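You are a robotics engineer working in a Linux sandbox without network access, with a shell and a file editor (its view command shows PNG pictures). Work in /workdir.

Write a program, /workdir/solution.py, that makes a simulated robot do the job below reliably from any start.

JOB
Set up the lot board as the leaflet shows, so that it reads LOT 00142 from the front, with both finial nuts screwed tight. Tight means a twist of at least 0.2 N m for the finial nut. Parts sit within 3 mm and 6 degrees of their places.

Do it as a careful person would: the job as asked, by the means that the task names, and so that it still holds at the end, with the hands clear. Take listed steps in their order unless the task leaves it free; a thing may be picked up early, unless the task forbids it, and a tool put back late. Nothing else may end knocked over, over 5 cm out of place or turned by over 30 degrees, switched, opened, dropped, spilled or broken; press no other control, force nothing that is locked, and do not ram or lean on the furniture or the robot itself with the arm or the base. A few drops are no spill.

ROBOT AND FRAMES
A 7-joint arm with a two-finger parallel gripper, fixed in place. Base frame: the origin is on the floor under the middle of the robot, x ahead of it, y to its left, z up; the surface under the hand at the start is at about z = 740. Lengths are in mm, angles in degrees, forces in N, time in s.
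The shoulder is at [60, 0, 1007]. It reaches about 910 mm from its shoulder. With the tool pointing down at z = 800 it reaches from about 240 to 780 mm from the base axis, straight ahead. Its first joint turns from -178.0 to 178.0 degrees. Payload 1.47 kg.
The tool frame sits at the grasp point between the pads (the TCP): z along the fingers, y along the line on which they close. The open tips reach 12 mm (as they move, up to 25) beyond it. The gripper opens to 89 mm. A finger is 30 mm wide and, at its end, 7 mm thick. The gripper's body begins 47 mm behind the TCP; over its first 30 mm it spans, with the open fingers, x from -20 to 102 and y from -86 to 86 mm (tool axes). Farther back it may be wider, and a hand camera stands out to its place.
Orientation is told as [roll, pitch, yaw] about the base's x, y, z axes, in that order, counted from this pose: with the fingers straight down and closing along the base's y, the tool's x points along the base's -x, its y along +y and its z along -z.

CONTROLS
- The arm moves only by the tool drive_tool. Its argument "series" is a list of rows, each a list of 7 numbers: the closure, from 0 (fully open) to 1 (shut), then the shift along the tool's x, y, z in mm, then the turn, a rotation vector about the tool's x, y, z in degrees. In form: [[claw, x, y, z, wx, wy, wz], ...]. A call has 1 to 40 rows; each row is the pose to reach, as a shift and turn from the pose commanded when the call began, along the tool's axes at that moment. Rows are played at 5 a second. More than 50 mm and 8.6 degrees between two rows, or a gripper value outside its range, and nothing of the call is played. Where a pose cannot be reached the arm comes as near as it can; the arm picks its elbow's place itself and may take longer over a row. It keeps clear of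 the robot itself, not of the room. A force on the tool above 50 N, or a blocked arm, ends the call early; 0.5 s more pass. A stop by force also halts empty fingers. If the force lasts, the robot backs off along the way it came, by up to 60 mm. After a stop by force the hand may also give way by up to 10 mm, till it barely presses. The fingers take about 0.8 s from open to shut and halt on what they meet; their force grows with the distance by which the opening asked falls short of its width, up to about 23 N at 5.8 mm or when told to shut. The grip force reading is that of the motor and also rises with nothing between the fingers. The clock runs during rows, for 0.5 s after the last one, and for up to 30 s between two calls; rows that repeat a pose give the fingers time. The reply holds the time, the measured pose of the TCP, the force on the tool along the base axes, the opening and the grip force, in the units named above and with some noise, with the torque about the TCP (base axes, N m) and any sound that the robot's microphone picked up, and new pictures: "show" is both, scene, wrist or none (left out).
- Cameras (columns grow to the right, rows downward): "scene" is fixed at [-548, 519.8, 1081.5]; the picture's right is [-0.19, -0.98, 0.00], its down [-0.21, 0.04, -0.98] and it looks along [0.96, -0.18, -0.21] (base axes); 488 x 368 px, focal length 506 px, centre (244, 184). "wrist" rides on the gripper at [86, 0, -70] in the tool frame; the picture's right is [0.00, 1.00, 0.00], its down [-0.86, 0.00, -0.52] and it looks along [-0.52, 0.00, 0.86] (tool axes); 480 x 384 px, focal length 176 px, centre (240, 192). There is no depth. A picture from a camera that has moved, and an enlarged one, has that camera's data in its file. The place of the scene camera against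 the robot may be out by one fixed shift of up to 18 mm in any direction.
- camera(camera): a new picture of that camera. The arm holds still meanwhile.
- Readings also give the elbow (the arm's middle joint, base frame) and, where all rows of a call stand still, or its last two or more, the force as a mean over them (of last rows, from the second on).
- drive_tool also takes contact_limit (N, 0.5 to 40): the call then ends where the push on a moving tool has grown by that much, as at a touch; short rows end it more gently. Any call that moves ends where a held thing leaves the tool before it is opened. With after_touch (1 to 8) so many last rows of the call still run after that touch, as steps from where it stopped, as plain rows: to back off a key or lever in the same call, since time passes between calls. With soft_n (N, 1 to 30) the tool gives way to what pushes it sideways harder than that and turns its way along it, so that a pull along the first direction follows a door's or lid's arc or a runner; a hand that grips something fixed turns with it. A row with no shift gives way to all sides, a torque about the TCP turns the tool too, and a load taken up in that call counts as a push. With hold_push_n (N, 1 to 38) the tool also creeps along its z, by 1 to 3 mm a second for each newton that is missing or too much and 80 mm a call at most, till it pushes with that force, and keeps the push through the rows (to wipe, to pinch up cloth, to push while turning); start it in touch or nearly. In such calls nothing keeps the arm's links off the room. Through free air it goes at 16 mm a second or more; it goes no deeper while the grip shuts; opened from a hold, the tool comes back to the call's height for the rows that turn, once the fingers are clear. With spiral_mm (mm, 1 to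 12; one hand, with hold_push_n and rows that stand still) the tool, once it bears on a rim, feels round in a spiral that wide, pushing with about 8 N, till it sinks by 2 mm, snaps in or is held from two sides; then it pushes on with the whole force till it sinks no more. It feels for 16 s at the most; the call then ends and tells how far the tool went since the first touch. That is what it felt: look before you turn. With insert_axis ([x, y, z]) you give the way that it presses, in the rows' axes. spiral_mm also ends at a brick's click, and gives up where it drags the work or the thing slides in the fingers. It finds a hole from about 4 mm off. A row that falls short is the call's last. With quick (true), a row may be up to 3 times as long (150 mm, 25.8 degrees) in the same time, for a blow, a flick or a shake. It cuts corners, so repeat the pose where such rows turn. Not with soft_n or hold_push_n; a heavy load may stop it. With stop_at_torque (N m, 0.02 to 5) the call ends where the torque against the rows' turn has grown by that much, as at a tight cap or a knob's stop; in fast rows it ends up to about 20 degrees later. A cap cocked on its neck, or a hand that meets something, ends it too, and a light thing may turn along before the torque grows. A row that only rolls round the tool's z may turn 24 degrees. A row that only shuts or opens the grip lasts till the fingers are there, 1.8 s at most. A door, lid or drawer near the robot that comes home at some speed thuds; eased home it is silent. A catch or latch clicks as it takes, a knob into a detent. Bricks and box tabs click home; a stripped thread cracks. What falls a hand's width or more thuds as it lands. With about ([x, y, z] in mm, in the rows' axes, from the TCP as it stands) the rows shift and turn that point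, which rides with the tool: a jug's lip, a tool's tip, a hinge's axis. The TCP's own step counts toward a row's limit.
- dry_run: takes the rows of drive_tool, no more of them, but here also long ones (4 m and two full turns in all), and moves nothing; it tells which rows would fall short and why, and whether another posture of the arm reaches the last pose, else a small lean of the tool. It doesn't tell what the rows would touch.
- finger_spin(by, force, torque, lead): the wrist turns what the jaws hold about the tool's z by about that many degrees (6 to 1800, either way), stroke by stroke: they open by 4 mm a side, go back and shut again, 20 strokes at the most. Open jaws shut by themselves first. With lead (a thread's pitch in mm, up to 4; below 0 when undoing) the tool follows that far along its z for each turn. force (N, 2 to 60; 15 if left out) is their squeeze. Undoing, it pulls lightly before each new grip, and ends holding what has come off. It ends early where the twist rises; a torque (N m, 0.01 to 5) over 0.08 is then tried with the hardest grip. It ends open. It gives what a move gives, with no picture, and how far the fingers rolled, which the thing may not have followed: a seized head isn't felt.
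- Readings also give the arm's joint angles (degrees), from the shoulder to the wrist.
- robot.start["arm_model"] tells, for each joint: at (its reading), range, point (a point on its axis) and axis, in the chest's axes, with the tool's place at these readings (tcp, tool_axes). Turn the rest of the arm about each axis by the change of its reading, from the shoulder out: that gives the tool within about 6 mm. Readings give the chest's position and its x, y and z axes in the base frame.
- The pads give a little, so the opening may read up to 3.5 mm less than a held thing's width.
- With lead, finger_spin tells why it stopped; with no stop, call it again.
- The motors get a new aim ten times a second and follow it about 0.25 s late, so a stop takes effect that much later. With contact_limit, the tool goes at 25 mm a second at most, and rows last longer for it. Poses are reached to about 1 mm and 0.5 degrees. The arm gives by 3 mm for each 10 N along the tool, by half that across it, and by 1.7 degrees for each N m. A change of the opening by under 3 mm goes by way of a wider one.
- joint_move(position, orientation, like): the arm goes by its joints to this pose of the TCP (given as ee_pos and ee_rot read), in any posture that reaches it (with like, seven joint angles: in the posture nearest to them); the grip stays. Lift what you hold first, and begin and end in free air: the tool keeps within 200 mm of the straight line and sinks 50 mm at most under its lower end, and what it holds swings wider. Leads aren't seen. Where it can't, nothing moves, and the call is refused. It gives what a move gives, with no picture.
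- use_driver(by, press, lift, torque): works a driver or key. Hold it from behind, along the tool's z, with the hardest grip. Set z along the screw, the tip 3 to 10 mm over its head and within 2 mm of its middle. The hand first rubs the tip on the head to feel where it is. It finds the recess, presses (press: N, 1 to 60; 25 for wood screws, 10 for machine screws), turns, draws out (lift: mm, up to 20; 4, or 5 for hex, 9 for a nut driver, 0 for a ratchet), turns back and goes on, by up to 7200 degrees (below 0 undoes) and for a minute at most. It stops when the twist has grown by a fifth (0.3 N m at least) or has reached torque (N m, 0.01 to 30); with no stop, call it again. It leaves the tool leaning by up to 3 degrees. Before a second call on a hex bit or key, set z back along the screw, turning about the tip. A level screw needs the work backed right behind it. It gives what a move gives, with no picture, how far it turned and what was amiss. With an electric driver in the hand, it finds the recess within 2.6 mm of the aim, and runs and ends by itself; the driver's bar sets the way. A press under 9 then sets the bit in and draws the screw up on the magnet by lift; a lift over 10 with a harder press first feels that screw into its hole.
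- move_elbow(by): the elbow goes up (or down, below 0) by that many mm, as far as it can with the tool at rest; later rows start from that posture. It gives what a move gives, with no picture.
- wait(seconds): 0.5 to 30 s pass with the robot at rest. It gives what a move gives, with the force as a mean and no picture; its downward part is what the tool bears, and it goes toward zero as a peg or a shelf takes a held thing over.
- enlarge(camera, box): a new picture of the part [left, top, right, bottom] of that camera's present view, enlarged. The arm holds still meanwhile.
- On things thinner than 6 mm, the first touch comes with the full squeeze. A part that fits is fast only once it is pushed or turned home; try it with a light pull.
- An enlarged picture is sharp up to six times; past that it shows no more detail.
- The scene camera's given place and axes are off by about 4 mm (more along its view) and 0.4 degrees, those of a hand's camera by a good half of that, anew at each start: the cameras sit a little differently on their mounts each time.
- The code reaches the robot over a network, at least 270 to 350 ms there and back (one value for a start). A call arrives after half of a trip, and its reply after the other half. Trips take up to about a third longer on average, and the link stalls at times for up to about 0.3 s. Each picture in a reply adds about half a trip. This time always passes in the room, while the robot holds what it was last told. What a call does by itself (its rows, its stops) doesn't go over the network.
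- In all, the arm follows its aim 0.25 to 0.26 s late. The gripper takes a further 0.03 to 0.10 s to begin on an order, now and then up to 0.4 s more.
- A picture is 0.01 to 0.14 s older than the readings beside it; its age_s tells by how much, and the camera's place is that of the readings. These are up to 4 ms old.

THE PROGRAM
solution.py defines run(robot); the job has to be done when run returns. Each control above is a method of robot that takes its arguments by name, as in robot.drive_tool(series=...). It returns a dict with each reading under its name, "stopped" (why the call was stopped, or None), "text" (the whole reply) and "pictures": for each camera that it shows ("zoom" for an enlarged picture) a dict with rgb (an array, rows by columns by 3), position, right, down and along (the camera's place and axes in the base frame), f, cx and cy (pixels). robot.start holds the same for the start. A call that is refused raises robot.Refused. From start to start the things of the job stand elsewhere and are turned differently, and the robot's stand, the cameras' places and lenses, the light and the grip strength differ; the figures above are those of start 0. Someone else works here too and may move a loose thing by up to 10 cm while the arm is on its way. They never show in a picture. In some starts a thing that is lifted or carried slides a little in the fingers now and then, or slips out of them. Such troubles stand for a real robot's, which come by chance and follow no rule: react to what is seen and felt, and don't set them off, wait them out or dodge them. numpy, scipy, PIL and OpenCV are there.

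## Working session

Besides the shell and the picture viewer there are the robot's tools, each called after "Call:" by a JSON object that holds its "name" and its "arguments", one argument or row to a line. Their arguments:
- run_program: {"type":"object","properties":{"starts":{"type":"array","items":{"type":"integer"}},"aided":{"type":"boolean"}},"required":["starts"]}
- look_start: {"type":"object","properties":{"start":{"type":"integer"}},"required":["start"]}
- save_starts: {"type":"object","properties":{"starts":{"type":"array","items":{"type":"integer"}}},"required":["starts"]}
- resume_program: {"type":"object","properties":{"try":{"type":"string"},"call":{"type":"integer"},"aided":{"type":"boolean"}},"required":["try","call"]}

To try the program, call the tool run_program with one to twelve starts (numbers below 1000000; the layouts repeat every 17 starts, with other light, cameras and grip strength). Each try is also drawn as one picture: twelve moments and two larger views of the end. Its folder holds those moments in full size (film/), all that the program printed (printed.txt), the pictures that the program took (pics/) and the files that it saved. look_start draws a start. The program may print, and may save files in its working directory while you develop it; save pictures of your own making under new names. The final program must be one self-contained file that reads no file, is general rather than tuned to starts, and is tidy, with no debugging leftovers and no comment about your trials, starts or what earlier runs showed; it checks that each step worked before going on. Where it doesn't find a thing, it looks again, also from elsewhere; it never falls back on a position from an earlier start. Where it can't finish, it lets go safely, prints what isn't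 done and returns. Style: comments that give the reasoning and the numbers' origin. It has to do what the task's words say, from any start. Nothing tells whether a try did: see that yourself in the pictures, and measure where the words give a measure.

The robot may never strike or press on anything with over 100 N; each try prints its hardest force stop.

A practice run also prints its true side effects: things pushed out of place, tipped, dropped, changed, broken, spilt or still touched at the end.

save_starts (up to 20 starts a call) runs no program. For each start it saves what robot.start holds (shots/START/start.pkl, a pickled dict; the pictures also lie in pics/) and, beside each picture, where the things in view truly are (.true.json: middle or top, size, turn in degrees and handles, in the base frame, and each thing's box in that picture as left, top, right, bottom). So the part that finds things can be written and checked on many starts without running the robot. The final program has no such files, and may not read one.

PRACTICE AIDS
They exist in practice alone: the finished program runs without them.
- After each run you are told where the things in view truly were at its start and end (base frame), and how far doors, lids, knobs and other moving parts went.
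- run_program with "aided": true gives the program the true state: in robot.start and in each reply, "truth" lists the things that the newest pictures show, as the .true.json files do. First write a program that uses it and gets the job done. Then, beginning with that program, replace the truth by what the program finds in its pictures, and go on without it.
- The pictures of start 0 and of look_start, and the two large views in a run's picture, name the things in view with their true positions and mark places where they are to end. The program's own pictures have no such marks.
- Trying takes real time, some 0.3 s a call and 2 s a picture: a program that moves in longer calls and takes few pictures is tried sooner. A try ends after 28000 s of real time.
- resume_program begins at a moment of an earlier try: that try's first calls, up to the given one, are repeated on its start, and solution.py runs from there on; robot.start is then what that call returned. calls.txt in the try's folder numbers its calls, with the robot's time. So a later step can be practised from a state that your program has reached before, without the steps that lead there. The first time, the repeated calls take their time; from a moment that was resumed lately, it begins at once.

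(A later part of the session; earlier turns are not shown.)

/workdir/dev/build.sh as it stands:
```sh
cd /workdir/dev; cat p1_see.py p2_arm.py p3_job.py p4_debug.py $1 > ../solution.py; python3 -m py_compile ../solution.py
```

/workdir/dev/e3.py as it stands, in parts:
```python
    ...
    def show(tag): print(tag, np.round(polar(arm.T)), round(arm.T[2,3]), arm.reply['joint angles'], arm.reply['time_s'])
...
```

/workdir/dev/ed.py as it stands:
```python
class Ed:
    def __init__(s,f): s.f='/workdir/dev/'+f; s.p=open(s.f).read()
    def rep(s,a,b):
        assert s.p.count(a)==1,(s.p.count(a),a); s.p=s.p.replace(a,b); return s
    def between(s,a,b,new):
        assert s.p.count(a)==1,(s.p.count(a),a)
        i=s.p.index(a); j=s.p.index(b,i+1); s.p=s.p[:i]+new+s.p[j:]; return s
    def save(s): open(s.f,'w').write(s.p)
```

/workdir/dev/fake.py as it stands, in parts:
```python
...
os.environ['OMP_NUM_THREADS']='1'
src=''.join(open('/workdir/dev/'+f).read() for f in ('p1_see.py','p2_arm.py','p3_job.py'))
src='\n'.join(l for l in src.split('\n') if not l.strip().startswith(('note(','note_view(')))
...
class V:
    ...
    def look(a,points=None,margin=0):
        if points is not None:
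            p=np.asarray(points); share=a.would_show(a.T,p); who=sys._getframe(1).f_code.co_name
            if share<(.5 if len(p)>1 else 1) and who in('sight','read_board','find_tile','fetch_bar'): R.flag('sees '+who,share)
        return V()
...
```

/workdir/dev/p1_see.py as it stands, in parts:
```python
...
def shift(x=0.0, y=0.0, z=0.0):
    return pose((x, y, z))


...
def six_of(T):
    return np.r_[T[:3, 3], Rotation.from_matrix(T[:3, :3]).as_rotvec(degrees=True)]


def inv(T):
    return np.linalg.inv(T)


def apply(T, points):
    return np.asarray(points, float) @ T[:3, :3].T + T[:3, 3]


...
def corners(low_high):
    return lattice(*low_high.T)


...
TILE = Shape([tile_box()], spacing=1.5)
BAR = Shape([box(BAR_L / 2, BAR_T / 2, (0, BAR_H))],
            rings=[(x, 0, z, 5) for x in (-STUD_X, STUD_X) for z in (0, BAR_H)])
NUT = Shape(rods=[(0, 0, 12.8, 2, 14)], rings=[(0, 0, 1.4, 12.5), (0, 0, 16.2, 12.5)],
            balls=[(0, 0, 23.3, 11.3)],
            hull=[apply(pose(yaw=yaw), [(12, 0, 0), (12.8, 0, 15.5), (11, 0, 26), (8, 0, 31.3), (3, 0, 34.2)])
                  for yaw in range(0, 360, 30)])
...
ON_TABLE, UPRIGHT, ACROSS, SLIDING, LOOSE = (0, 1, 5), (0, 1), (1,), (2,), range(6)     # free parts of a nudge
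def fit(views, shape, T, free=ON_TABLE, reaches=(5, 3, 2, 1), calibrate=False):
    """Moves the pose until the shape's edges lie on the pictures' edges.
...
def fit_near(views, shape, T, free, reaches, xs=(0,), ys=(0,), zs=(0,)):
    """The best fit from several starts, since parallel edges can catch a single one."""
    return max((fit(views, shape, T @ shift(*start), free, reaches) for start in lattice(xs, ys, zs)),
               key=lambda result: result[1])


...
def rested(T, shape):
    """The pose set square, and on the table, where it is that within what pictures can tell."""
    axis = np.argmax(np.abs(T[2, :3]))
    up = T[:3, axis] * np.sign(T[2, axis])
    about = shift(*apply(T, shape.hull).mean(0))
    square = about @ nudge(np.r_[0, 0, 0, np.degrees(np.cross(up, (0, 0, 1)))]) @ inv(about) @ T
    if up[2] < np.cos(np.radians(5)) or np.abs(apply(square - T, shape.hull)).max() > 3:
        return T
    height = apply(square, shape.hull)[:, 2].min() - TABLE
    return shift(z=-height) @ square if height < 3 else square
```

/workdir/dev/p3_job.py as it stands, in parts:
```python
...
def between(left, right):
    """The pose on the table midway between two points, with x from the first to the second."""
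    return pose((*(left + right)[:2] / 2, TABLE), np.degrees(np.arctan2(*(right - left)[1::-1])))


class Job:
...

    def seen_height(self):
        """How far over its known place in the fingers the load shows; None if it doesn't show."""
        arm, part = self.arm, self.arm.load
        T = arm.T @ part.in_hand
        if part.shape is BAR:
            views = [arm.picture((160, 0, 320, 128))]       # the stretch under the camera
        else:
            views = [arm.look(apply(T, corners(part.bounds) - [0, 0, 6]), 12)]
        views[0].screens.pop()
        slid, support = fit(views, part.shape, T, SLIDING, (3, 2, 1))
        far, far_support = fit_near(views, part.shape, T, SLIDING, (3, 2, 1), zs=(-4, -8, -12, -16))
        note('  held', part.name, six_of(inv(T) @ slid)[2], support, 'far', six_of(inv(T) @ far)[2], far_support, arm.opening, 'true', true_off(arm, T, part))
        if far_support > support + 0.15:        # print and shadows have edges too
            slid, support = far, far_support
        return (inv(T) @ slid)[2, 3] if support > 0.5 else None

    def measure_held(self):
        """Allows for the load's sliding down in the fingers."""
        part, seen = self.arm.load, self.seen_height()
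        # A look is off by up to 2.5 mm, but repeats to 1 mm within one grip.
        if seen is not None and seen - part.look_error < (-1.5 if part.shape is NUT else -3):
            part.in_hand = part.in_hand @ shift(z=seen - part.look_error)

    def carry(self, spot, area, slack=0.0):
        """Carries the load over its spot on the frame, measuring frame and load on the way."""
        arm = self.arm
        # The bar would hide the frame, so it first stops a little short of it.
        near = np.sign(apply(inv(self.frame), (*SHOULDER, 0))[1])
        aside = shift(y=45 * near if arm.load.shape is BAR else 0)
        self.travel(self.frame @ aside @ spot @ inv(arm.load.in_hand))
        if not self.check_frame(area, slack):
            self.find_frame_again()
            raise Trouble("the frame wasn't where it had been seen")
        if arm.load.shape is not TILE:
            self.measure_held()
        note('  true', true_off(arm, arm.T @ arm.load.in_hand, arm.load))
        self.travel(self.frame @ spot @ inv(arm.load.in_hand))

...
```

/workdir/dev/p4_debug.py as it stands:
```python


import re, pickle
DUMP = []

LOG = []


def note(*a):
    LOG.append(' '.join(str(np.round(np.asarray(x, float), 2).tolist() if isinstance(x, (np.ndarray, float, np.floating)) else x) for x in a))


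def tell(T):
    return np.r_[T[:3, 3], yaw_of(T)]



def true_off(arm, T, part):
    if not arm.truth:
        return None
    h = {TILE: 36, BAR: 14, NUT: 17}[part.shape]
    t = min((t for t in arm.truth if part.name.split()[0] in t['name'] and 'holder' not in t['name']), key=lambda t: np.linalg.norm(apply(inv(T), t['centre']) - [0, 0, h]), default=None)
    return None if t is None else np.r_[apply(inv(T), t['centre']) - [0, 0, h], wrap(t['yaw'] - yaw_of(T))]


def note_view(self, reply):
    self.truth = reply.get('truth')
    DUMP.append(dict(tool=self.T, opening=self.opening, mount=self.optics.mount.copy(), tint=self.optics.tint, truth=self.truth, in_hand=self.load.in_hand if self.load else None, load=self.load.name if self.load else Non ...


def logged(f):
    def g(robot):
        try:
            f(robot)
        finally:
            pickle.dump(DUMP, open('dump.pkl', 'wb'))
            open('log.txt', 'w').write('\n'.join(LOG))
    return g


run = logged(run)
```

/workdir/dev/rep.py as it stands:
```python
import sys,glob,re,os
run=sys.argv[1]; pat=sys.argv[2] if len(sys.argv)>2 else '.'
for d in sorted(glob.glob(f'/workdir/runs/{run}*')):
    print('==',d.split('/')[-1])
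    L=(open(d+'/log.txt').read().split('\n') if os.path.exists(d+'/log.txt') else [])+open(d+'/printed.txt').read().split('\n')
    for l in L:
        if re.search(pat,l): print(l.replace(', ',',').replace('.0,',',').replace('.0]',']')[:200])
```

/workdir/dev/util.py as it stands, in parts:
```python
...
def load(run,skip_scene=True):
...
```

```bash
cd /workdir && sh dev/build.sh e7.py
```

```text
(no output)
```

Call:
{"name": "run_program", "arguments": {
  "starts": [72,73,75,76,77,78],
  "aided": true
}}

```text
start 72: the program ran to its end; ended at 264 s after 112 calls; force stops 0; side effects: lb header on the floor; picture: runs/043_start72/film.png
truly, at the start (base frame, mm): lot board frame middle [465.0, 274.0, 809.0], turned -46.0 degrees; number zero tile middle [300.0, 553.0, 782.0], turned -56.0 degrees; number zero tile middle [754.0, -49.0, 782.0], turned -34.0 degrees; number one tile middle [615.0, 46.0, 782.0], turned -34.0 degrees; number four tile middle [269.0, 599.0, 782.0], turned -56.0 degrees; number two tile middle [662.0, 15.0, 782.0], turned -34.0 degrees; header bar middle [388.0, 155.0, 754.0], turned 153.0 degrees; finial nut middle [186.0, 375.0, 757.0], turned 150.0 degrees; finial nut middle [500.0, -49.0, 757.0], turned 170.0 degrees; number seven tile middle [332.0, 506.0, 782.0], turned -56.0 degrees; leaflet middle [589.0, 386.0, 873.0], turned -46.0 degrees; tile holder middle [300.0, 553.0, 752.0], turned -56.0 degrees
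truly, at the end (base frame, mm): lot board frame middle [465.0, 274.0, 809.0], turned -46.0 degrees; number zero tile middle [300.0, 553.0, 782.0], turned -56.0 degrees; number zero tile middle [754.0, -49.0, 782.0], turned -34.0 degrees; number one tile middle [615.0, 46.0, 782.0], turned -34.0 degrees; number four tile middle [269.0, 599.0, 782.0], turned -56.0 degrees; number two tile middle [662.0, 15.0, 782.0], turned -34.0 degrees; header bar middle [332.0, 30.0, 11.0], turned -69.0 degrees; finial nut middle [186.0, 375.0, 757.0], turned 150.0 degrees; finial nut middle [500.0, -49.0, 757.0], turned 170.0 degrees
gave up in round 1 three times

start 73: the program ran to its end; ended at 398 s after 179 calls; force stops 0; side effects: lb header on the floor; picture: runs/043_start73/film.png
truly, at the start (base frame, mm): lot board frame middle [419.0, 316.0, 809.0], turned 141.0 degrees; number zero tile middle [206.0, 569.0, 782.0], turned -25.0 degrees; number zero tile middle [738.0, 41.0, 782.0], turned -35.0 degrees; number one tile middle [601.0, 139.0, 782.0], turned -35.0 degrees; number four tile middle [155.0, 592.0, 782.0], turned -25.0 degrees; number two tile middle [647.0, 106.0, 782.0], turned -35.0 degrees; header bar middle [544.0, 377.0, 754.0], turned -45.0 degrees; finial nut middle [347.0, 220.0, 757.0], turned -157.0 degrees; finial nut middle [479.0, 106.0, 757.0], turned -156.0 degrees; number seven tile middle [256.0, 545.0, 782.0], turned -25.0 degrees; tile holder middle [206.0, 569.0, 752.0], turned -25.0 degrees; leaflet middle [590.0, 567.0, 873.0], turned -36.0 degrees
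truly, at the end (base frame, mm): lot board frame middle [419.0, 316.0, 809.0], turned 141.0 degrees; number zero tile middle [206.0, 569.0, 782.0], turned -25.0 degrees; number zero tile middle [738.0, 41.0, 782.0], turned -35.0 degrees; number one tile middle [601.0, 139.0, 782.0], turned -35.0 degrees; number four tile middle [155.0, 592.0, 782.0], turned -25.0 degrees; number two tile middle [647.0, 106.0, 782.0], turned -35.0 degrees; header bar middle [257.0, -374.0, 11.0], turned -22.0 degrees; finial nut middle [347.0, 220.0, 757.0], turned -157.0 degrees; finial nut middle [479.0, 106.0, 757.0], turned -156.0 degrees
gave up in round 1 three times

start 75: the program ran to its end; ended at 1056 s after 506 calls; force stops 0; side effects: lb header was dropped, not set down; picture: runs/043_start75/film.png
truly, at the start (base frame, mm): lot board frame middle [334.0, 440.0, 809.0], turned -58.0 degrees; number zero tile middle [65.0, 629.0, 782.0], turned -13.0 degrees; number zero tile middle [537.0, 93.0, 782.0], turned -55.0 degrees; number one tile middle [439.0, 229.0, 782.0], turned -55.0 degrees; number four tile middle [11.0, 642.0, 782.0], turned -13.0 degrees; number two tile middle [472.0, 184.0, 782.0], turned -55.0 degrees; header bar middle [207.0, 403.0, 754.0], turned 133.0 degrees; finial nut middle [-1.0, 466.0, 757.0], turned -65.0 degrees; finial nut middle [337.0, 221.0, 757.0], turned 43.0 degrees; number seven tile middle [120.0, 616.0, 782.0], turned -13.0 degrees; tile holder middle [65.0, 629.0, 752.0], turned -13.0 degrees
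truly, at the end (base frame, mm): lot board frame middle [334.0, 440.0, 809.0], turned -58.0 degrees; number zero tile middle [65.0, 629.0, 782.0], turned -13.0 degrees; number zero tile middle [537.0, 93.0, 782.0], turned -55.0 degrees; number one tile middle [439.0, 229.0, 782.0], turned -55.0 degrees; number four tile middle [11.0, 642.0, 782.0], turned -13.0 degrees; number two tile middle [472.0, 184.0, 782.0], turned -55.0 degrees; header bar middle [333.0, 440.0, 852.0], turned -58.0 degrees; finial nut middle [-1.0, 466.0, 757.0], turned -65.0 degrees; finial nut middle [337.0, 221.0, 757.0], turned 43.0 degrees
all rounds done

start 76: the program ran to its end; ended at 925 s after 419 calls; force stops 0; side effects: lb header was dropped, not set down; picture: runs/043_start76/film.png
truly, at the start (base frame, mm): lot board frame middle [506.0, -123.0, 809.0], turned -89.0 degrees; number zero tile middle [469.0, 187.0, 782.0], turned -85.0 degrees; number zero tile middle [536.0, -525.0, 782.0], turned -69.0 degrees; number one tile middle [475.0, -369.0, 782.0], turned -69.0 degrees; number four tile middle [464.0, 243.0, 782.0], turned -85.0 degrees; number two tile middle [496.0, -421.0, 782.0], turned -69.0 degrees; header bar middle [383.0, -63.0, 754.0], turned 96.0 degrees; finial nut middle [329.0, 124.0, 757.0], turned -179.0 degrees; finial nut middle [290.0, -249.0, 757.0], turned -173.0 degrees; number nine tile middle [516.0, -473.0, 782.0], turned -69.0 degrees; tile holder middle [506.0, -447.0, 752.0], turned -69.0 degrees; leaflet middle [742.0, -140.0, 873.0], turned -73.0 degrees
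truly, at the end (base frame, mm): lot board frame middle [506.0, -123.0, 809.0], turned -89.0 degrees; number zero tile middle [469.0, 187.0, 782.0], turned -85.0 degrees; number zero tile middle [536.0, -525.0, 782.0], turned -69.0 degrees; number one tile middle [475.0, -369.0, 782.0], turned -69.0 degrees; number four tile middle [464.0, 243.0, 782.0], turned -85.0 degrees; number two tile middle [496.0, -421.0, 782.0], turned -69.0 degrees; header bar middle [506.0, -123.0, 852.0], turned -90.0 degrees; finial nut middle [329.0, 124.0, 757.0], turned -179.0 degrees; finial nut middle [290.0, -249.0, 757.0], turned -173.0 degrees
all rounds done

start 77: the program ran to its end; ended at 1062 s after 472 calls; force stops 0; side effects: none; picture: runs/043_start77/film.png
truly, at the start (base frame, mm): lot board frame middle [457.0, 414.0, 809.0], turned -41.0 degrees; number zero tile middle [193.0, 584.0, 782.0], turned -42.0 degrees; number zero tile middle [694.0, 100.0, 782.0], turned -64.0 degrees; number one tile middle [620.0, 251.0, 782.0], turned -64.0 degrees; number four tile middle [151.0, 622.0, 782.0], turned -42.0 degrees; number two tile middle [645.0, 200.0, 782.0], turned -64.0 degrees; header bar middle [341.0, 268.0, 754.0], turned -39.0 degrees; finial nut middle [246.0, 442.0, 757.0], turned 154.0 degrees; finial nut middle [489.0, 113.0, 757.0], turned 61.0 degrees; number nine tile middle [670.0, 150.0, 782.0], turned -64.0 degrees; tile holder middle [657.0, 175.0, 752.0], turned -64.0 degrees
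truly, at the end (base frame, mm): lot board frame middle [457.0, 414.0, 809.0], turned -41.0 degrees; number zero tile middle [193.0, 584.0, 782.0], turned -42.0 degrees; number zero tile middle [694.0, 100.0, 782.0], turned -64.0 degrees; number one tile middle [620.0, 251.0, 782.0], turned -64.0 degrees; number four tile middle [151.0, 622.0, 782.0], turned -42.0 degrees; number two tile middle [645.0, 200.0, 782.0], turned -64.0 degrees; header bar middle [458.0, 415.0, 852.0], turned -40.0 degrees; finial nut middle [246.0, 442.0, 757.0], turned 154.0 degrees; finial nut middle [489.0, 113.0, 757.0], turned 61.0 degrees
all rounds done

start 78: the program ran to its end; ended at 769 s after 348 calls; force stops 0; side effects: none; picture: runs/043_start78/film.png
truly, at the start (base frame, mm): lot board frame middle [345.0, 434.0, 809.0], turned -61.0 degrees; number zero tile middle [110.0, 660.0, 782.0], turned -69.0 degrees; number zero tile middle [631.0, 111.0, 782.0], turned -68.0 degrees; number one tile middle [569.0, 267.0, 782.0], turned -68.0 degrees; number four tile middle [90.0, 713.0, 782.0], turned -69.0 degrees; number two tile middle [590.0, 215.0, 782.0], turned -68.0 degrees; header bar middle [247.0, 329.0, 754.0], turned 138.0 degrees; finial nut middle [87.0, 539.0, 757.0], turned -12.0 degrees; finial nut middle [437.0, 167.0, 757.0], turned 157.0 degrees; number nine tile middle [610.0, 163.0, 782.0], turned -68.0 degrees; tile holder middle [600.0, 189.0, 752.0], turned -68.0 degrees
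truly, at the end (base frame, mm): lot board frame middle [345.0, 434.0, 809.0], turned -61.0 degrees; number zero tile middle [110.0, 660.0, 782.0], turned -69.0 degrees; number zero tile middle [631.0, 111.0, 782.0], turned -68.0 degrees; number one tile middle [569.0, 267.0, 782.0], turned -68.0 degrees; number four tile middle [90.0, 713.0, 782.0], turned -69.0 degrees; number two tile middle [590.0, 215.0, 782.0], turned -68.0 degrees; header bar middle [346.0, 434.0, 852.0], turned -61.0 degrees; finial nut middle [87.0, 539.0, 757.0], turned -12.0 degrees; finial nut middle [437.0, 167.0, 757.0], turned 157.0 degrees
all rounds done
```

```bash
cd /workdir && for s in 72 73 75 76 77 78; do echo == $s; python3 dev/rep.py 043_start$s 'right|  move|out|TROUBLE|STOP|FORCED|HELD|held|examine|aim|lowered|borne|pressed|DROP' | cut -c1-200; done
```

```text
== 72
== 043_start72
HELD 133.3
  held header bar -0.74 1.0 far -0.73 1.0 21.9 true [-0.16,-0.44,0.7,0.3]
FORCED header bar 1 37 [393.02,164.25,865.54,152.4] 139.9
TROUBLE the header bar isn't to be seen [163.5,496.7,1045.8,-134.86] 181.4
TROUBLE the header bar isn't to be seen [164.1,495.5,1047,-135.1] 219.6
TROUBLE the header bar isn't to be seen [165.4,496.1,1048.1,-134.93] 257.7
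== 73
== 043_start73
TROUBLE the header bar has moved [544.5,376,805.6,-45.6] 115.3
  examine header bar [608.96,350.06,754.03] [0,0.13,-0.99] true [0.65,-2.12,-0.26,-0.24]
  right 0 740.15 1.36 0.34 [562.36,8.98,740,-30]
  move [0,0,26.5] 25.55 15.75 31.61
  examine header bar [563.64,9.03,754.16] [0,-0,1] true [0.54,0.35,-0.16,-179.69]
HELD 283.1
  held header bar 3.95 0.78 far 3.95 0.78 21.7 true [0.78,0.77,0.81,0.1]
FORCED header bar 1 39 [557.59,-0.44,866.87,-30.54] 289.7
TROUBLE the header bar isn't to be seen [174.3,418.7,1046,-135.21] 324.9
TROUBLE the header bar isn't to be seen [174.1,417.9,1046.6,-135.06] 358.8
TROUBLE the header bar isn't to be seen [174.4,419,1047.4,-134.77] 393.0
== 75
== 043_start75
HELD 130.7
  held header bar -2.4 0.75 far -2.39 0.75 21.9 true [-0.47,0.23,-0.5,-0.1]
FORCED header bar 1 43 [213.42,409.63,866.28,133.34] 137.4
  examine header bar [216.88,418.39,750.07] [0,1,0.01] true [-0.4,0.91,1.22,-2.2]
  right -90 740.0 1331.39 66.7 [203.85,426.89,740,-75]
  move [0,0,26.5] 28.0 10.0 26.51
  examine header bar [202.96,426.78,750.24] [0,1,0.03] true [0.2,0.75,0.12,179.92]
  right -90 740.0 64.6 66.7 [203.85,426.89,740,-75]
  out [-0.1,-0.2,0.6] [77.3,21.6,27.6,139.3,-81.9,66,66.4]
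  examine header bar [177.24,422.34,753.74] [0,-0.03,1] true None
  right 180 740.0 117.83 66.03 [203.85,426.89,740,-75]
  out [0.3,0,0.9] [87.9,20.9,21.8,137.8,-75.2,66.1,65.7]
  examine header bar [153.86,416.08,750.74] [-0,1,-0.01] true [0.86,0.26,0.36,-0.84]
  right 90 740.0 inf 66.7 [203.85,426.89,740,-75]
  move [0,0,26.5] 28.0 10.0 74.25
  examine header bar [203.52,427.4,750.42] [0,1,0.04] true [0.46,0.56,0.64,178.46]
  right 90 740.0 63.36 66.7 [203.85,426.89,740,-75]
  out [0.1,-0.6,0.9] [88.9,20,15.5,138.9,-78.8,61.9,64.9]
  examine header bar [178.47,420.14,754.11] [0,-0.02,1] true [0.71,-0.72,-0.13,-179.79]
HELD 614.3
  held header bar -5.79 0.57 far -5.83 0.57 22.1 true [-0.09,-0.23,0.6,-0.1]
FORCED header bar 2 7 [300.65,441.3,917.41,-61.7] 618.8
  examine header bar [225.15,433.75,753.88] [-0,0,1] true [-0,-0.89,0.12,-179.65]
HELD 704.5
  held header bar -3.06 0.72 far -3.07 0.72 22.1 true [-0.32,0.28,0.2,0.3]
FORCED header bar 2 5 [333.8,441.35,916.46,-58.3] 709.8
  examine header bar [188.83,412.47,753.75] [-0,0,1] true [0.37,-1.23,0.25,-179.84]
  right 180 740.0 49.36 66.03 [203.85,426.89,740,-75]
  out [-0.2,0.1,0.1] [84,23.5,24.9,134.7,-72,70.1,66.9]
  examine header bar [167.18,410.74,750.77] [-0,1,-0.02] true [0.15,0.25,0.84,-9.28]
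  right 90 740.0 inf 66.7 [203.85,426.89,740,-75]
  move [0,0,26.5] 28.0 10.0 67.99
  examine header bar [203,426.09,750] [0,1,0.05] true [0.88,0.99,0.28,176.81]
  right 90 740.0 65.6 66.7 [203.85,426.89,740,-75]
  out [0.3,-0.1,-0.1] [85.9,20.5,18.9,139.2,-79.8,63.2,65.5]
  examine header bar [179.6,419.75,753.8] [0,-0.02,1] true [0.14,-0.45,0.19,-179.9]
HELD 1018.7
  held header bar 2.9 1.0 far -5.62 0.58 21.9 true [-0.63,0.16,0.3,-0.1]
  aim False [[-0.64,0.04],[-0.31,0.24]]
  lowered 34.8 [[-0.05,-0.43],[0.29,-0.23]] [0.6,-0.7,-0.8] [-0.01,-0.02,0.01]
  borne -0.02
  lowered -0.1
  pressed -0.3 [-0.4,-0.7,1.4]
== 76
== 043_start76
HELD 126.8
  held header bar 2.69 0.0 far -4.85 0.0 22.2 true [-0.7,-0.17,-0.29,-0.25]
FORCED header bar 1 40 [395.55,-64.16,862.85,89.78] 133.5
  examine header bar [396.46,-67.86,754.3] [0,-0,-1] true [-1.22,0.3,0.29,-179.71]
HELD 221.6
  held header bar -9.64 0.55 far -9.68 0.55 22.3 true [-0.77,-0.21,0.6,0.2]
FORCED header bar 29 38 [497.3,-119.68,914.65,-99.4] 232.4
  examine header bar [449.7,-110.63,797.72] [0.31,0.95,-0.05] true [-0,0.32,0.45,80.93]
  right -90 787.26 inf 0.72 [392,-423.85,740,-75]
  move [-75,-7.17,33.72] 29.03 9.97 24.29
  examine header bar [387.48,-425.64,750.75] [0,1,0] true [-0.49,0.25,0.4,-41.28]
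  right -90 740.0 0.41 0.72 [392,-423.85,740,-75]
  out [0.9,-1,0.8] [-78.9,34,-1.6,114.1,66.3,64,-54.4]
  examine header bar [363.06,-432.74,753.08] [0,-0.01,-1] true [-0.24,-0.13,-0.92,179.84]
HELD 505.9
  held header bar 1.41 0.55 far 1.42 0.55 22.0 true [-0.8,-0.05,-0.5,-0.1]
FORCED header bar 33 38 [505.65,-126.86,923.5,-90.2] 517.6
  examine header bar [444.57,-126,799.04] [0.31,0.95,0.01] true [-0.55,0.14,-0.03,91.86]
  right -90 788.59 inf 0.72 [392,-423.85,740,-75]
  move [25,-7.17,33.75] 28.21 10.0 9.58
  examine header bar [388.64,-424.83,750.67] [0,1,0] true [-0.26,0.33,0.3,-69.05]
  right -90 740.0 0.54 0.72 [392,-423.85,740,-75]
  out [-0.4,-0.4,0.2] [-76,34,-4.9,114.4,68,65.1,-55.1]
  examine header bar [363.63,-432.15,753.18] [0,-0,1] true [0.05,-0.4,0.82,0.25]
TROUBLE the header bar has moved [361,-433.2,809.7,104.8] 777.2
  examine header bar [396.12,-359.92,754.12] [0,-0.01,1] true [-1.02,0.4,-0.11,0.02]
HELD 877.7
  held header bar -2.0 1.0 far -1.99 1.0 21.9 true [0.28,-0.22,-0.49,0.38]
  aim False [[-0.62,0.68],[-0.09,0.69]]
  lowered 35.52 [[0.93,0.49],[-0.65,0.48]] [0.8,0,-0.4] [0.01,0.05,0.05]
  borne 0.01
  lowered 0.01
  pressed -0.1 [0.2,0.4,0.4]
== 77
== 043_start77
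HELD 115.5
  held header bar -5.97 0.57 far -6.0 0.57 22.0 true [0,0.18,0.4,0.1]
FORCED header bar 1 8 [348.57,279.59,860.42,-38.81] 122.0
  examine header bar [319.2,244.74,750.73] [0.01,1,-0.01] true [-0.31,0.26,-0.7,25.1]
  right -90 740.0 inf 216.18 [566.48,115.18,740,-45]
  move [0,0,26.5] 28.0 10.0 100.0
  examine header bar [567.57,116.02,750.23] [0,1,0.02] true [-0.32,0.79,-1.11,-10.35]
  right -90 740.0 207.72 216.18 [566.48,115.18,740,-45]
  out [0.4,0.1,-0.4] [12.3,16.7,-18.8,145.3,115.7,49.2,-66.3]
  examine header bar [551.64,98.8,754.09] [0,0,-1] true [-0.12,-1.02,0.09,-179.85]
HELD 401.9
  held header bar -1.96 1.0 far -1.95 1.0 21.7 true [0.29,-0.3,0.4,0.1]
FORCED header bar 35 42 [462.16,408.67,923.2,-44.5] 413.9
  examine header bar [473.99,393.36,823.58] [0,0,1] true [-1.12,0.77,0.42,-179.88]
  right 0 809.58 inf 0.6 [403.82,277.83,740,165]
  move [-25,0,26.5] 22.0 16.0 3.17
  examine header bar [404.02,278.68,754.03] [-0,-0.02,-1] true [0.81,-0.92,0.04,179.82]
HELD 612.6
  held header bar -11.18 0.65 far -11.16 0.65 21.9 true [1.1,-0.99,0.6,-0.1]
FORCED header bar 13 35 [431,334.58,913.62,-128.1] 620.2
  examine header bar [393.85,258.21,762.51] [0.1,0.01,0.99] true [8.2,-0.39,0.64,-179.84]
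  right 0 748.59 inf 563.96 [522.63,201.45,740,-60]
  move [25,-0,26.5] 22.4 16.0 27.96
  examine header bar [528.39,194.55,753.49] [0,-0.01,1] true [-0.28,0.61,0.51,0.08]
TROUBLE the header bar has moved [528.2,196.1,806.7,120] 851.1
  examine header bar [468.64,237.91,753.41] [0.01,0.13,-0.99] true [0.54,-2.64,-0.93,-179.98]
  right 0 739.52 2.27 0.6 [403.82,277.83,740,165]
  move [0,0,26.5] 25.34 15.78 37.36
  examine header bar [404.18,279.07,754.18] [0,-0.01,-1] true [-0.1,-1.08,0.19,-179.81]
HELD 1018.2
  held header bar -6.44 0.59 far -6.44 0.59 21.9 true [0.91,0.36,1.2,-0.5]
  aim False [[-0.14,-0.08],[-0.15,-0.1]]
  lowered 34.45 [[-0.1,0.08],[-0.11,0.06]] [0.2,0.4,-1.5] [0.01,-0.02,-0.03]
  borne -0.01
  lowered -6.25
  pressed -0.1 [-0.8,0,1.5]
== 78
== 043_start78
HELD 131.6
  held header bar -1.08 1.0 far -1.08 1.0 21.9 true [0.57,-0.61,0,-0.1]
FORCED header bar 1 37 [240.02,320.69,865.47,138.01] 138.0
  examine header bar [240.75,319.79,753.18] [-0,0.01,-1] true [1.37,0.4,-0.81,-179.66]
HELD 229.9
  held header bar -2.92 0.61 far -2.91 0.61 22.0 true [0.35,-0.37,0,0.4]
FORCED header bar 9 37 [265.8,347.32,923.9,176] 236.6
  examine header bar [254.45,335.41,765.76] [-0.06,1,0.08] true [-0.3,-2.59,-2.61,39.3]
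  right -90 754.81 inf 101.43 [231.95,424.24,740,-75]
  move [0,0,26.5] 29.58 9.94 35.24
  examine header bar [232.51,423.29,753.73] [-0,-0.03,1] true [0.82,0.3,0.28,179.87]
HELD 385.0
  held header bar -0.55 1.0 far -0.55 1.0 21.7 true [-1.2,0.42,0.81,-0.3]
FORCED header bar 3 5 [346.77,432.77,926.6,-61.6] 389.6
  examine header bar [274.21,421.11,750.17] [-0,1,-0] true [0.89,0.84,0.2,-61.39]
  right -90 740.0 inf 101.43 [231.95,424.24,740,-75]
  move [50,7.17,33.75] 28.0 10.0 1.38
  examine header bar [234.83,422.43,750.08] [-0,1,0.02] true [0.76,0.94,-0.64,8.26]
  right -90 740.0 104.95 101.43 [231.95,424.24,740,-75]
  out [-0.2,-0.2,-0.7] [69.8,20.8,30,141.2,-86,64.8,65.5]
  examine header bar [230.1,421.9,750.07] [0,1,0.02] true [1.09,0.93,0.2,-6.4]
  right -90 740.0 100.61 101.43 [231.95,424.24,740,-75]
  out [-0.3,0.1,0.9] [80.3,19,19.8,141.5,-83.9,61.1,65.7]
  examine header bar [204.85,416.43,753.91] [0,-0.01,1] true [0.77,0.67,0.09,-0.17]
HELD 724.5
  held header bar 1.57 0.65 far 1.56 0.65 22.1 true [1.14,-0.34,0.6,0.2]
  aim False [[-0.23,-0.2],[0.02,-0.06]]
  lowered 34.6 [[0.38,1.13],[-0.67,0.55]] [-0.9,2.7,-0.9] [0.01,0,-0.04]
  borne 0.01
  lowered -0.2
  pressed -0.1 [-1.4,-0.1,0.1]
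```

```bash
cd /workdir/dev && python3 - <<'E'
from ed import Ed
e=Ed('p1_see.py')
e.rep("    if up[2] < np.cos(np.radians(5)) or np.abs","    limit = 10 if shape is BAR else 5       # the bar's roll shows least\n    if up[2] < np.cos(np.radians(limit)) or np.abs")
e.save()
e=Ed('p3_job.py')
e.between('''    def seen_height(self):''','''    def carry(self''','''    def seen_height(self):
        """How far over its known place in the fingers the nut shows; None if it doesn't show."""
        arm, nut = self.arm, self.arm.load
        T = arm.T @ nut.in_hand
        views = [arm.look(apply(T, corners(nut.bounds) - [0, 0, 6]), 12)]
        views[0].screens.pop()
        slid, support = fit(views, NUT, T, SLIDING, (3, 2, 1))
        far, far_support = fit_near(views, NUT, T, SLIDING, (3, 2, 1), zs=(-4, -8, -12, -16))
        note('  held', nut.name, six_of(inv(T) @ slid)[2], support, 'far', six_of(inv(T) @ far)[2], far_support, arm.opening, 'true', true_off(arm, T, nut))
        if far_support > support + 0.15:        # shadows have edges too
            slid, support = far, far_support
        return (inv(T) @ slid)[2, 3] if support > 0.5 else None

    def measure_held(self):
        """Allows for the nut's sliding down in the fingers. Tiles and bar find their depth by touch."""
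        nut, seen = self.arm.load, self.seen_height()
        # A look is off by up to 2.5 mm, but repeats to 1 mm within one grip.
        if seen is not None and seen - nut.look_error < -1.5:
            nut.in_hand = nut.in_hand @ shift(z=seen - nut.look_error)

''')
e.rep("        if arm.load.shape is not TILE:\n            self.measure_held()","        if arm.load.shape is NUT:\n            self.measure_held()")
e.rep("measuring frame and load on the way.","measuring the frame on the way.")
e.save()
e=Ed('e7.py'); e.rep("    self.measure_held()\n",""); e.save()
E
cd .. && sh dev/build.sh && python3 dev/fake.py 20 40 2>&1 | tail -8
```

```text
25 {'bar near': 205.7}
29 {'bar near': 218.5}
38 {'tile3 room': 1.7}
3 of 20 flagged
```

Call:
{"name": "run_program", "arguments": {
  "starts": [130,131,132,133,134,135,136,137,138,139,119,124]
}}

```text
start 130: the program ran to its end; ended at 1032 s after 359 calls; force stops 0; side effects: none; picture: runs/044_start130/film.png
truly, at the start (base frame, mm): lot board frame middle [370.0, 463.0, 809.0], turned -51.0 degrees; number zero tile middle [94.0, 663.0, 782.0], turned -29.0 degrees; number zero tile middle [662.0, 171.0, 782.0], turned -39.0 degrees; number one tile middle [532.0, 278.0, 782.0], turned -39.0 degrees; number four tile middle [45.0, 690.0, 782.0], turned -29.0 degrees; number two tile middle [575.0, 242.0, 782.0], turned -39.0 degrees; header bar middle [283.0, 366.0, 754.0], turned 125.0 degrees; finial nut middle [149.0, 387.0, 757.0], turned 91.0 degrees; finial nut middle [379.0, 169.0, 757.0], turned -154.0 degrees; number seven tile middle [143.0, 636.0, 782.0], turned -29.0 degrees; tile holder middle [94.0, 663.0, 752.0], turned -29.0 degrees
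truly, at the end (base frame, mm): lot board frame middle [370.0, 463.0, 809.0], turned -51.0 degrees; number zero tile middle [339.0, 501.0, 800.0], turned -51.0 degrees; number zero tile middle [307.0, 540.0, 800.0], turned -51.0 degrees; number one tile middle [370.0, 463.0, 800.0], turned -51.0 degrees; number four tile middle [401.0, 424.0, 800.0], turned -51.0 degrees; number two tile middle [432.0, 385.0, 800.0], turned -51.0 degrees; header bar middle [369.0, 463.0, 852.0], turned -51.0 degrees; finial nut middle [281.0, 573.0, 883.0], turned -50.0 degrees; finial nut middle [459.0, 352.0, 883.0], turned -70.0 degrees
Trying again: the header bar has moved.
Done: the board reads LOT 00142, and both finial nuts are tight.

start 131: the program ran to its end; ended at 968 s after 311 calls; force stops 0; side effects: none; picture: runs/044_start131/film.png
truly, at the start (base frame, mm): lot board frame middle [408.0, 355.0, 809.0], turned -41.0 degrees; number zero tile middle [225.0, 579.0, 782.0], turned -35.0 degrees; number zero tile middle [690.0, 94.0, 782.0], turned -50.0 degrees; number one tile middle [582.0, 222.0, 782.0], turned -50.0 degrees; number four tile middle [179.0, 611.0, 782.0], turned -35.0 degrees; number two tile middle [618.0, 179.0, 782.0], turned -50.0 degrees; header bar middle [387.0, 216.0, 754.0], turned -43.0 degrees; finial nut middle [156.0, 458.0, 757.0], turned 59.0 degrees; finial nut middle [587.0, 102.0, 757.0], turned 132.0 degrees; number nine tile middle [654.0, 136.0, 782.0], turned -50.0 degrees; tile holder middle [636.0, 158.0, 752.0], turned -50.0 degrees; leaflet middle [652.0, 429.0, 873.0], turned -29.0 degrees
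truly, at the end (base frame, mm): lot board frame middle [408.0, 354.0, 809.0], turned -41.0 degrees; number zero tile middle [370.0, 387.0, 800.0], turned -41.0 degrees; number zero tile middle [333.0, 420.0, 800.0], turned -41.0 degrees; number one tile middle [408.0, 355.0, 800.0], turned -41.0 degrees; number four tile middle [445.0, 321.0, 800.0], turned -41.0 degrees; number two tile middle [483.0, 288.0, 800.0], turned -41.0 degrees; header bar middle [408.0, 355.0, 852.0], turned -41.0 degrees; finial nut middle [301.0, 448.0, 883.0], turned -71.0 degrees; finial nut middle [514.0, 261.0, 883.0], turned 31.0 degrees
Done: the board reads LOT 00142, and both finial nuts are tight.

start 132: the program ran to its end; ended at 984 s after 323 calls; force stops 0; side effects: none; picture: runs/044_start132/film.png
truly, at the start (base frame, mm): lot board frame middle [444.0, 278.0, 809.0], turned 147.0 degrees; number zero tile middle [270.0, 548.0, 782.0], turned -33.0 degrees; number zero tile middle [711.0, -67.0, 782.0], turned -64.0 degrees; number one tile middle [636.0, 83.0, 782.0], turned -64.0 degrees; number four tile middle [223.0, 579.0, 782.0], turned -33.0 degrees; number two tile middle [661.0, 33.0, 782.0], turned -64.0 degrees; header bar middle [370.0, 119.0, 754.0], turned -40.0 degrees; finial nut middle [193.0, 320.0, 757.0], turned -129.0 degrees; finial nut middle [513.0, -41.0, 757.0], turned 109.0 degrees; number nine tile middle [686.0, -17.0, 782.0], turned -64.0 degrees; tile holder middle [674.0, 8.0, 752.0], turned -64.0 degrees
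truly, at the end (base frame, mm): lot board frame middle [444.0, 277.0, 809.0], turned 147.0 degrees; header bar middle [444.0, 278.0, 852.0], turned 147.0 degrees; finial nut middle [324.0, 354.0, 883.0], turned 122.0 degrees; finial nut middle [563.0, 201.0, 883.0], turned -120.0 degrees
Done: the board reads LOT 00142, and both finial nuts are tight.

start 133: the program ran to its end; ended at 1153 s after 351 calls; force stops 0; side effects: none; picture: runs/044_start133/film.png
truly, at the start (base frame, mm): lot board frame middle [408.0, 433.0, 809.0], turned -52.0 degrees; number zero tile middle [200.0, 628.0, 782.0], turned -62.0 degrees; number zero tile middle [692.0, 107.0, 782.0], turned -65.0 degrees; number one tile middle [621.0, 259.0, 782.0], turned -65.0 degrees; number four tile middle [174.0, 677.0, 782.0], turned -62.0 degrees; number two tile middle [644.0, 209.0, 782.0], turned -65.0 degrees; header bar middle [347.0, 322.0, 754.0], turned 129.0 degrees; finial nut middle [148.0, 522.0, 757.0], turned 111.0 degrees; finial nut middle [476.0, 140.0, 757.0], turned 62.0 degrees; number nine tile middle [668.0, 158.0, 782.0], turned -65.0 degrees; tile holder middle [656.0, 183.0, 752.0], turned -65.0 degrees
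truly, at the end (base frame, mm): lot board frame middle [406.0, 431.0, 809.0], turned -51.0 degrees; number zero tile middle [374.0, 470.0, 800.0], turned -51.0 degrees; number zero tile middle [344.0, 510.0, 800.0], turned -51.0 degrees; number one tile middle [406.0, 431.0, 800.0], turned -51.0 degrees; number four tile middle [437.0, 393.0, 800.0], turned -51.0 degrees; number two tile middle [468.0, 353.0, 800.0], turned -51.0 degrees; header bar middle [406.0, 432.0, 852.0], turned -51.0 degrees; finial nut middle [317.0, 542.0, 883.0], turned -64.0 degrees; finial nut middle [495.0, 320.0, 883.0], turned 156.0 degrees
Trying again: the finial nut has moved.
Done: the board reads LOT 00142, and both finial nuts are tight.

start 134: the program ran to its end; ended at 1499 s after 556 calls; force stops 0; side effects: none; picture: runs/044_start134/film.png
truly, at the start (base frame, mm): lot board frame middle [440.0, 326.0, 809.0], turned -36.0 degrees; number zero tile middle [179.0, 481.0, 782.0], turned -28.0 degrees; number zero tile middle [727.0, -2.0, 782.0], turned -37.0 degrees; number one tile middle [593.0, 100.0, 782.0], turned -37.0 degrees; number four tile middle [129.0, 507.0, 782.0], turned -28.0 degrees; number two tile middle [637.0, 66.0, 782.0], turned -37.0 degrees; header bar middle [334.0, 209.0, 754.0], turned -62.0 degrees; finial nut middle [138.0, 321.0, 757.0], turned 149.0 degrees; finial nut middle [447.0, 31.0, 757.0], turned 165.0 degrees; number seven tile middle [229.0, 455.0, 782.0], turned -28.0 degrees; tile holder middle [179.0, 481.0, 752.0], turned -28.0 degrees
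truly, at the end (base frame, mm): lot board frame middle [440.0, 325.0, 809.0], turned -36.0 degrees; number zero tile middle [400.0, 354.0, 800.0], turned -36.0 degrees; number zero tile middle [359.0, 383.0, 800.0], turned -36.0 degrees; number one tile middle [440.0, 325.0, 800.0], turned -36.0 degrees; number four tile middle [481.0, 296.0, 800.0], turned -36.0 degrees; number two tile middle [522.0, 267.0, 800.0], turned -36.0 degrees; header bar middle [440.0, 326.0, 852.0], turned -36.0 degrees; finial nut middle [324.0, 408.0, 883.0], turned 25.0 degrees; finial nut middle [556.0, 243.0, 883.0], turned -65.0 degrees
Trying again: the tile 0 has moved.
Trying again: the header bar slipped out of the fingers.
Done: the board reads LOT 00142, and both finial nuts are tight.

start 135: the program ran to its end; ended at 1038 s after 334 calls; force stops 0; side effects: none; picture: runs/044_start135/film.png
truly, at the start (base frame, mm): lot board frame middle [355.0, 469.0, 809.0], turned 132.0 degrees; number zero tile middle [172.0, 674.0, 782.0], turned -53.0 degrees; number zero tile middle [703.0, 216.0, 782.0], turned -15.0 degrees; number one tile middle [541.0, 260.0, 782.0], turned -15.0 degrees; number four tile middle [139.0, 719.0, 782.0], turned -53.0 degrees; number two tile middle [595.0, 245.0, 782.0], turned -15.0 degrees; header bar middle [267.0, 367.0, 754.0], turned -48.0 degrees; finial nut middle [97.0, 528.0, 757.0], turned 120.0 degrees; finial nut middle [482.0, 304.0, 757.0], turned 135.0 degrees; number seven tile middle [206.0, 629.0, 782.0], turned -53.0 degrees; tile holder middle [172.0, 674.0, 752.0], turned -53.0 degrees
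truly, at the end (base frame, mm): lot board frame middle [355.0, 469.0, 809.0], turned 132.0 degrees; number zero tile middle [389.0, 431.0, 800.0], turned 132.0 degrees; number zero tile middle [422.0, 395.0, 800.0], turned 132.0 degrees; number one tile middle [356.0, 468.0, 800.0], turned 132.0 degrees; number four tile middle [322.0, 506.0, 800.0], turned 132.0 degrees; number two tile middle [288.0, 542.0, 800.0], turned 132.0 degrees; header bar middle [356.0, 468.0, 852.0], turned 132.0 degrees; finial nut middle [260.0, 574.0, 883.0], turned -31.0 degrees; finial nut middle [450.0, 363.0, 883.0], turned -62.0 degrees
Done: the board reads LOT 00142, and both finial nuts are tight.

start 136: the program ran to its end; ended at 344 s after 156 calls; force stops 0; side effects: none; picture: runs/044_start136/film.png
truly, at the start (base frame, mm): lot board frame middle [366.0, 342.0, 809.0], turned -50.0 degrees; number zero tile middle [120.0, 545.0, 782.0], turned -60.0 degrees; number zero tile middle [678.0, 37.0, 782.0], turned -39.0 degrees; number one tile middle [547.0, 143.0, 782.0], turned -39.0 degrees; number four tile middle [92.0, 593.0, 782.0], turned -60.0 degrees; number two tile middle [591.0, 108.0, 782.0], turned -39.0 degrees; header bar middle [310.0, 187.0, 754.0], turned 137.0 degrees; finial nut middle [170.0, 348.0, 757.0], turned 166.0 degrees; finial nut middle [516.0, 51.0, 757.0], turned 148.0 degrees; number seven tile middle [149.0, 496.0, 782.0], turned -60.0 degrees; tile holder middle [120.0, 545.0, 752.0], turned -60.0 degrees
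truly, at the end (base frame, mm): lot board frame middle [366.0, 342.0, 809.0], turned -50.0 degrees; number zero tile middle [333.0, 380.0, 800.0], turned -50.0 degrees; number zero tile middle [302.0, 419.0, 800.0], turned -50.0 degrees; number one tile middle [365.0, 342.0, 800.0], turned -50.0 degrees; number four tile middle [365.0, 370.0, 800.0], turned -52.0 degrees; number two tile middle [591.0, 108.0, 782.0], turned -39.0 degrees; header bar middle [310.0, 187.0, 754.0], turned 137.0 degrees; finial nut middle [170.0, 348.0, 757.0], turned 166.0 degrees; finial nut middle [516.0, 51.0, 757.0], turned 148.0 degrees
Trying again: the tile 4 slipped out of the fingers.
Stopped: the tile 4 has fallen where it can't be gripped. Not done: tile 4 in slot 4, tile 2 in slot 5, reading the number, the header bar, the left finial nut, the right finial nut.

start 137: the program ran to its end; ended at 1002 s after 319 calls; force stops 0; side effects: none; picture: runs/044_start137/film.png
truly, at the start (base frame, mm): lot board frame middle [386.0, 422.0, 809.0], turned 157.0 degrees; number zero tile middle [161.0, 600.0, 782.0], turned -7.0 degrees; number zero tile middle [671.0, 118.0, 782.0], turned -73.0 degrees; number one tile middle [623.0, 279.0, 782.0], turned -73.0 degrees; number four tile middle [106.0, 607.0, 782.0], turned -7.0 degrees; number two tile middle [639.0, 225.0, 782.0], turned -73.0 degrees; header bar middle [390.0, 121.0, 754.0], turned -47.0 degrees; finial nut middle [148.0, 450.0, 757.0], turned 75.0 degrees; finial nut middle [447.0, 188.0, 757.0], turned 158.0 degrees; number seven tile middle [217.0, 593.0, 782.0], turned -7.0 degrees; tile holder middle [161.0, 600.0, 752.0], turned -7.0 degrees
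truly, at the end (base frame, mm): lot board frame middle [386.0, 422.0, 809.0], turned 157.0 degrees; number zero tile middle [432.0, 402.0, 800.0], turned 157.0 degrees; number zero tile middle [478.0, 382.0, 800.0], turned 157.0 degrees; number one tile middle [386.0, 421.0, 800.0], turned 157.0 degrees; number four tile middle [340.0, 441.0, 800.0], turned 157.0 degrees; number two tile middle [294.0, 461.0, 800.0], turned 157.0 degrees; header bar middle [386.0, 421.0, 852.0], turned 157.0 degrees; finial nut middle [255.0, 478.0, 883.0], turned -23.0 degrees; finial nut middle [516.0, 366.0, 883.0], turned -87.0 degrees
Done: the board reads LOT 00142, and both finial nuts are tight.

start 138: the program ran to its end; ended at 1029 s after 339 calls; force stops 0; side effects: none; picture: runs/044_start138/film.png
truly, at the start (base frame, mm): lot board frame middle [370.0, 277.0, 809.0], turned 66.0 degrees; number zero tile middle [225.0, 536.0, 782.0], turned -33.0 degrees; number zero tile middle [621.0, 56.0, 782.0], turned -43.0 degrees; number one tile middle [498.0, 170.0, 782.0], turned -43.0 degrees; number four tile middle [178.0, 567.0, 782.0], turned -33.0 degrees; number two tile middle [539.0, 132.0, 782.0], turned -43.0 degrees; header bar middle [521.0, -50.0, 754.0], turned -39.0 degrees; finial nut middle [205.0, 443.0, 757.0], turned -106.0 degrees; finial nut middle [487.0, 78.0, 757.0], turned 55.0 degrees; number nine tile middle [580.0, 94.0, 782.0], turned -43.0 degrees; tile holder middle [560.0, 113.0, 752.0], turned -43.0 degrees; leaflet middle [619.0, 454.0, 873.0], turned -40.0 degrees
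truly, at the end (base frame, mm): lot board frame middle [370.0, 277.0, 809.0], turned 66.0 degrees; header bar middle [369.0, 277.0, 852.0], turned 66.0 degrees; finial nut middle [427.0, 407.0, 883.0], turned -83.0 degrees; finial nut middle [312.0, 147.0, 883.0], turned -115.0 degrees
Done: the board reads LOT 00142, and both finial nuts are tight.

start 139: the program ran to its end; ended at 1322 s after 340 calls; force stops 0; side effects: none; picture: runs/044_start139/film.png
truly, at the start (base frame, mm): lot board frame middle [356.0, 376.0, 809.0], turned -41.0 degrees; number zero tile middle [291.0, 623.0, 782.0], turned -49.0 degrees; number zero tile middle [657.0, 129.0, 782.0], turned -26.0 degrees; number one tile middle [505.0, 202.0, 782.0], turned -26.0 degrees; number four tile middle [255.0, 666.0, 782.0], turned -49.0 degrees; number two tile middle [556.0, 178.0, 782.0], turned -26.0 degrees; header bar middle [276.0, 279.0, 754.0], turned -52.0 degrees; finial nut middle [111.0, 414.0, 757.0], turned 115.0 degrees; finial nut middle [470.0, 90.0, 757.0], turned 137.0 degrees; leaflet middle [621.0, 475.0, 873.0], turned -27.0 degrees; number nine tile middle [606.0, 154.0, 782.0], turned -26.0 degrees; tile holder middle [581.0, 166.0, 752.0], turned -26.0 degrees; number seven tile middle [328.0, 581.0, 782.0], turned -49.0 degrees; tile holder middle [291.0, 623.0, 752.0], turned -49.0 degrees
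truly, at the end (base frame, mm): lot board frame middle [354.0, 375.0, 809.0], turned -41.0 degrees; number zero tile middle [316.0, 408.0, 800.0], turned -41.0 degrees; number zero tile middle [279.0, 441.0, 800.0], turned -41.0 degrees; number one tile middle [354.0, 376.0, 800.0], turned -41.0 degrees; number four tile middle [392.0, 342.0, 800.0], turned -41.0 degrees; number two tile middle [429.0, 309.0, 800.0], turned -41.0 degrees; header bar middle [355.0, 376.0, 852.0], turned -41.0 degrees; finial nut middle [247.0, 469.0, 883.0], turned -35.0 degrees; finial nut middle [461.0, 282.0, 883.0], turned -115.0 degrees
Done: the board reads LOT 00142, and both finial nuts are tight.

start 119: the program ran to its end; ended at 1018 s after 335 calls; force stops 0; side effects: none; picture: runs/044_start119/film.png
truly, at the start (base frame, mm): lot board frame middle [366.0, 342.0, 809.0], turned -50.0 degrees; number zero tile middle [120.0, 545.0, 782.0], turned -60.0 degrees; number zero tile middle [678.0, 37.0, 782.0], turned -39.0 degrees; number one tile middle [547.0, 143.0, 782.0], turned -39.0 degrees; number four tile middle [92.0, 593.0, 782.0], turned -60.0 degrees; number two tile middle [591.0, 108.0, 782.0], turned -39.0 degrees; header bar middle [310.0, 187.0, 754.0], turned 137.0 degrees; finial nut middle [170.0, 348.0, 757.0], turned 166.0 degrees; finial nut middle [516.0, 51.0, 757.0], turned 148.0 degrees; number nine tile middle [634.0, 73.0, 782.0], turned -39.0 degrees; tile holder middle [613.0, 90.0, 752.0], turned -39.0 degrees; leaflet middle [610.0, 371.0, 873.0], turned -43.0 degrees
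truly, at the end (base frame, mm): lot board frame middle [365.0, 341.0, 809.0], turned -50.0 degrees; number zero tile middle [333.0, 379.0, 800.0], turned -50.0 degrees; number zero tile middle [301.0, 418.0, 800.0], turned -50.0 degrees; number one tile middle [365.0, 341.0, 800.0], turned -50.0 degrees; number four tile middle [397.0, 302.0, 800.0], turned -50.0 degrees; number two tile middle [429.0, 264.0, 800.0], turned -50.0 degrees; header bar middle [365.0, 341.0, 852.0], turned -50.0 degrees; finial nut middle [274.0, 450.0, 883.0], turned 25.0 degrees; finial nut middle [455.0, 232.0, 883.0], turned -161.0 degrees
Done: the board reads LOT 00142, and both finial nuts are tight.

start 124: the program ran to its end; ended at 972 s after 318 calls; force stops 0; side effects: none; picture: runs/044_start124/film.png
truly, at the start (base frame, mm): lot board frame middle [419.0, 316.0, 809.0], turned 141.0 degrees; number zero tile middle [206.0, 569.0, 782.0], turned -25.0 degrees; number zero tile middle [738.0, 41.0, 782.0], turned -35.0 degrees; number one tile middle [601.0, 139.0, 782.0], turned -35.0 degrees; number four tile middle [155.0, 592.0, 782.0], turned -25.0 degrees; number two tile middle [647.0, 106.0, 782.0], turned -35.0 degrees; header bar middle [544.0, 377.0, 754.0], turned -45.0 degrees; finial nut middle [347.0, 220.0, 757.0], turned -157.0 degrees; finial nut middle [479.0, 106.0, 757.0], turned -156.0 degrees; number seven tile middle [256.0, 545.0, 782.0], turned -25.0 degrees; tile holder middle [206.0, 569.0, 752.0], turned -25.0 degrees
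truly, at the end (base frame, mm): lot board frame middle [418.0, 316.0, 809.0], turned 141.0 degrees; header bar middle [419.0, 315.0, 852.0], turned 141.0 degrees; finial nut middle [308.0, 406.0, 883.0], turned 168.0 degrees; finial nut middle [529.0, 226.0, 883.0], turned -45.0 degrees
Done: the board reads LOT 00142, and both finial nuts are tight.
```

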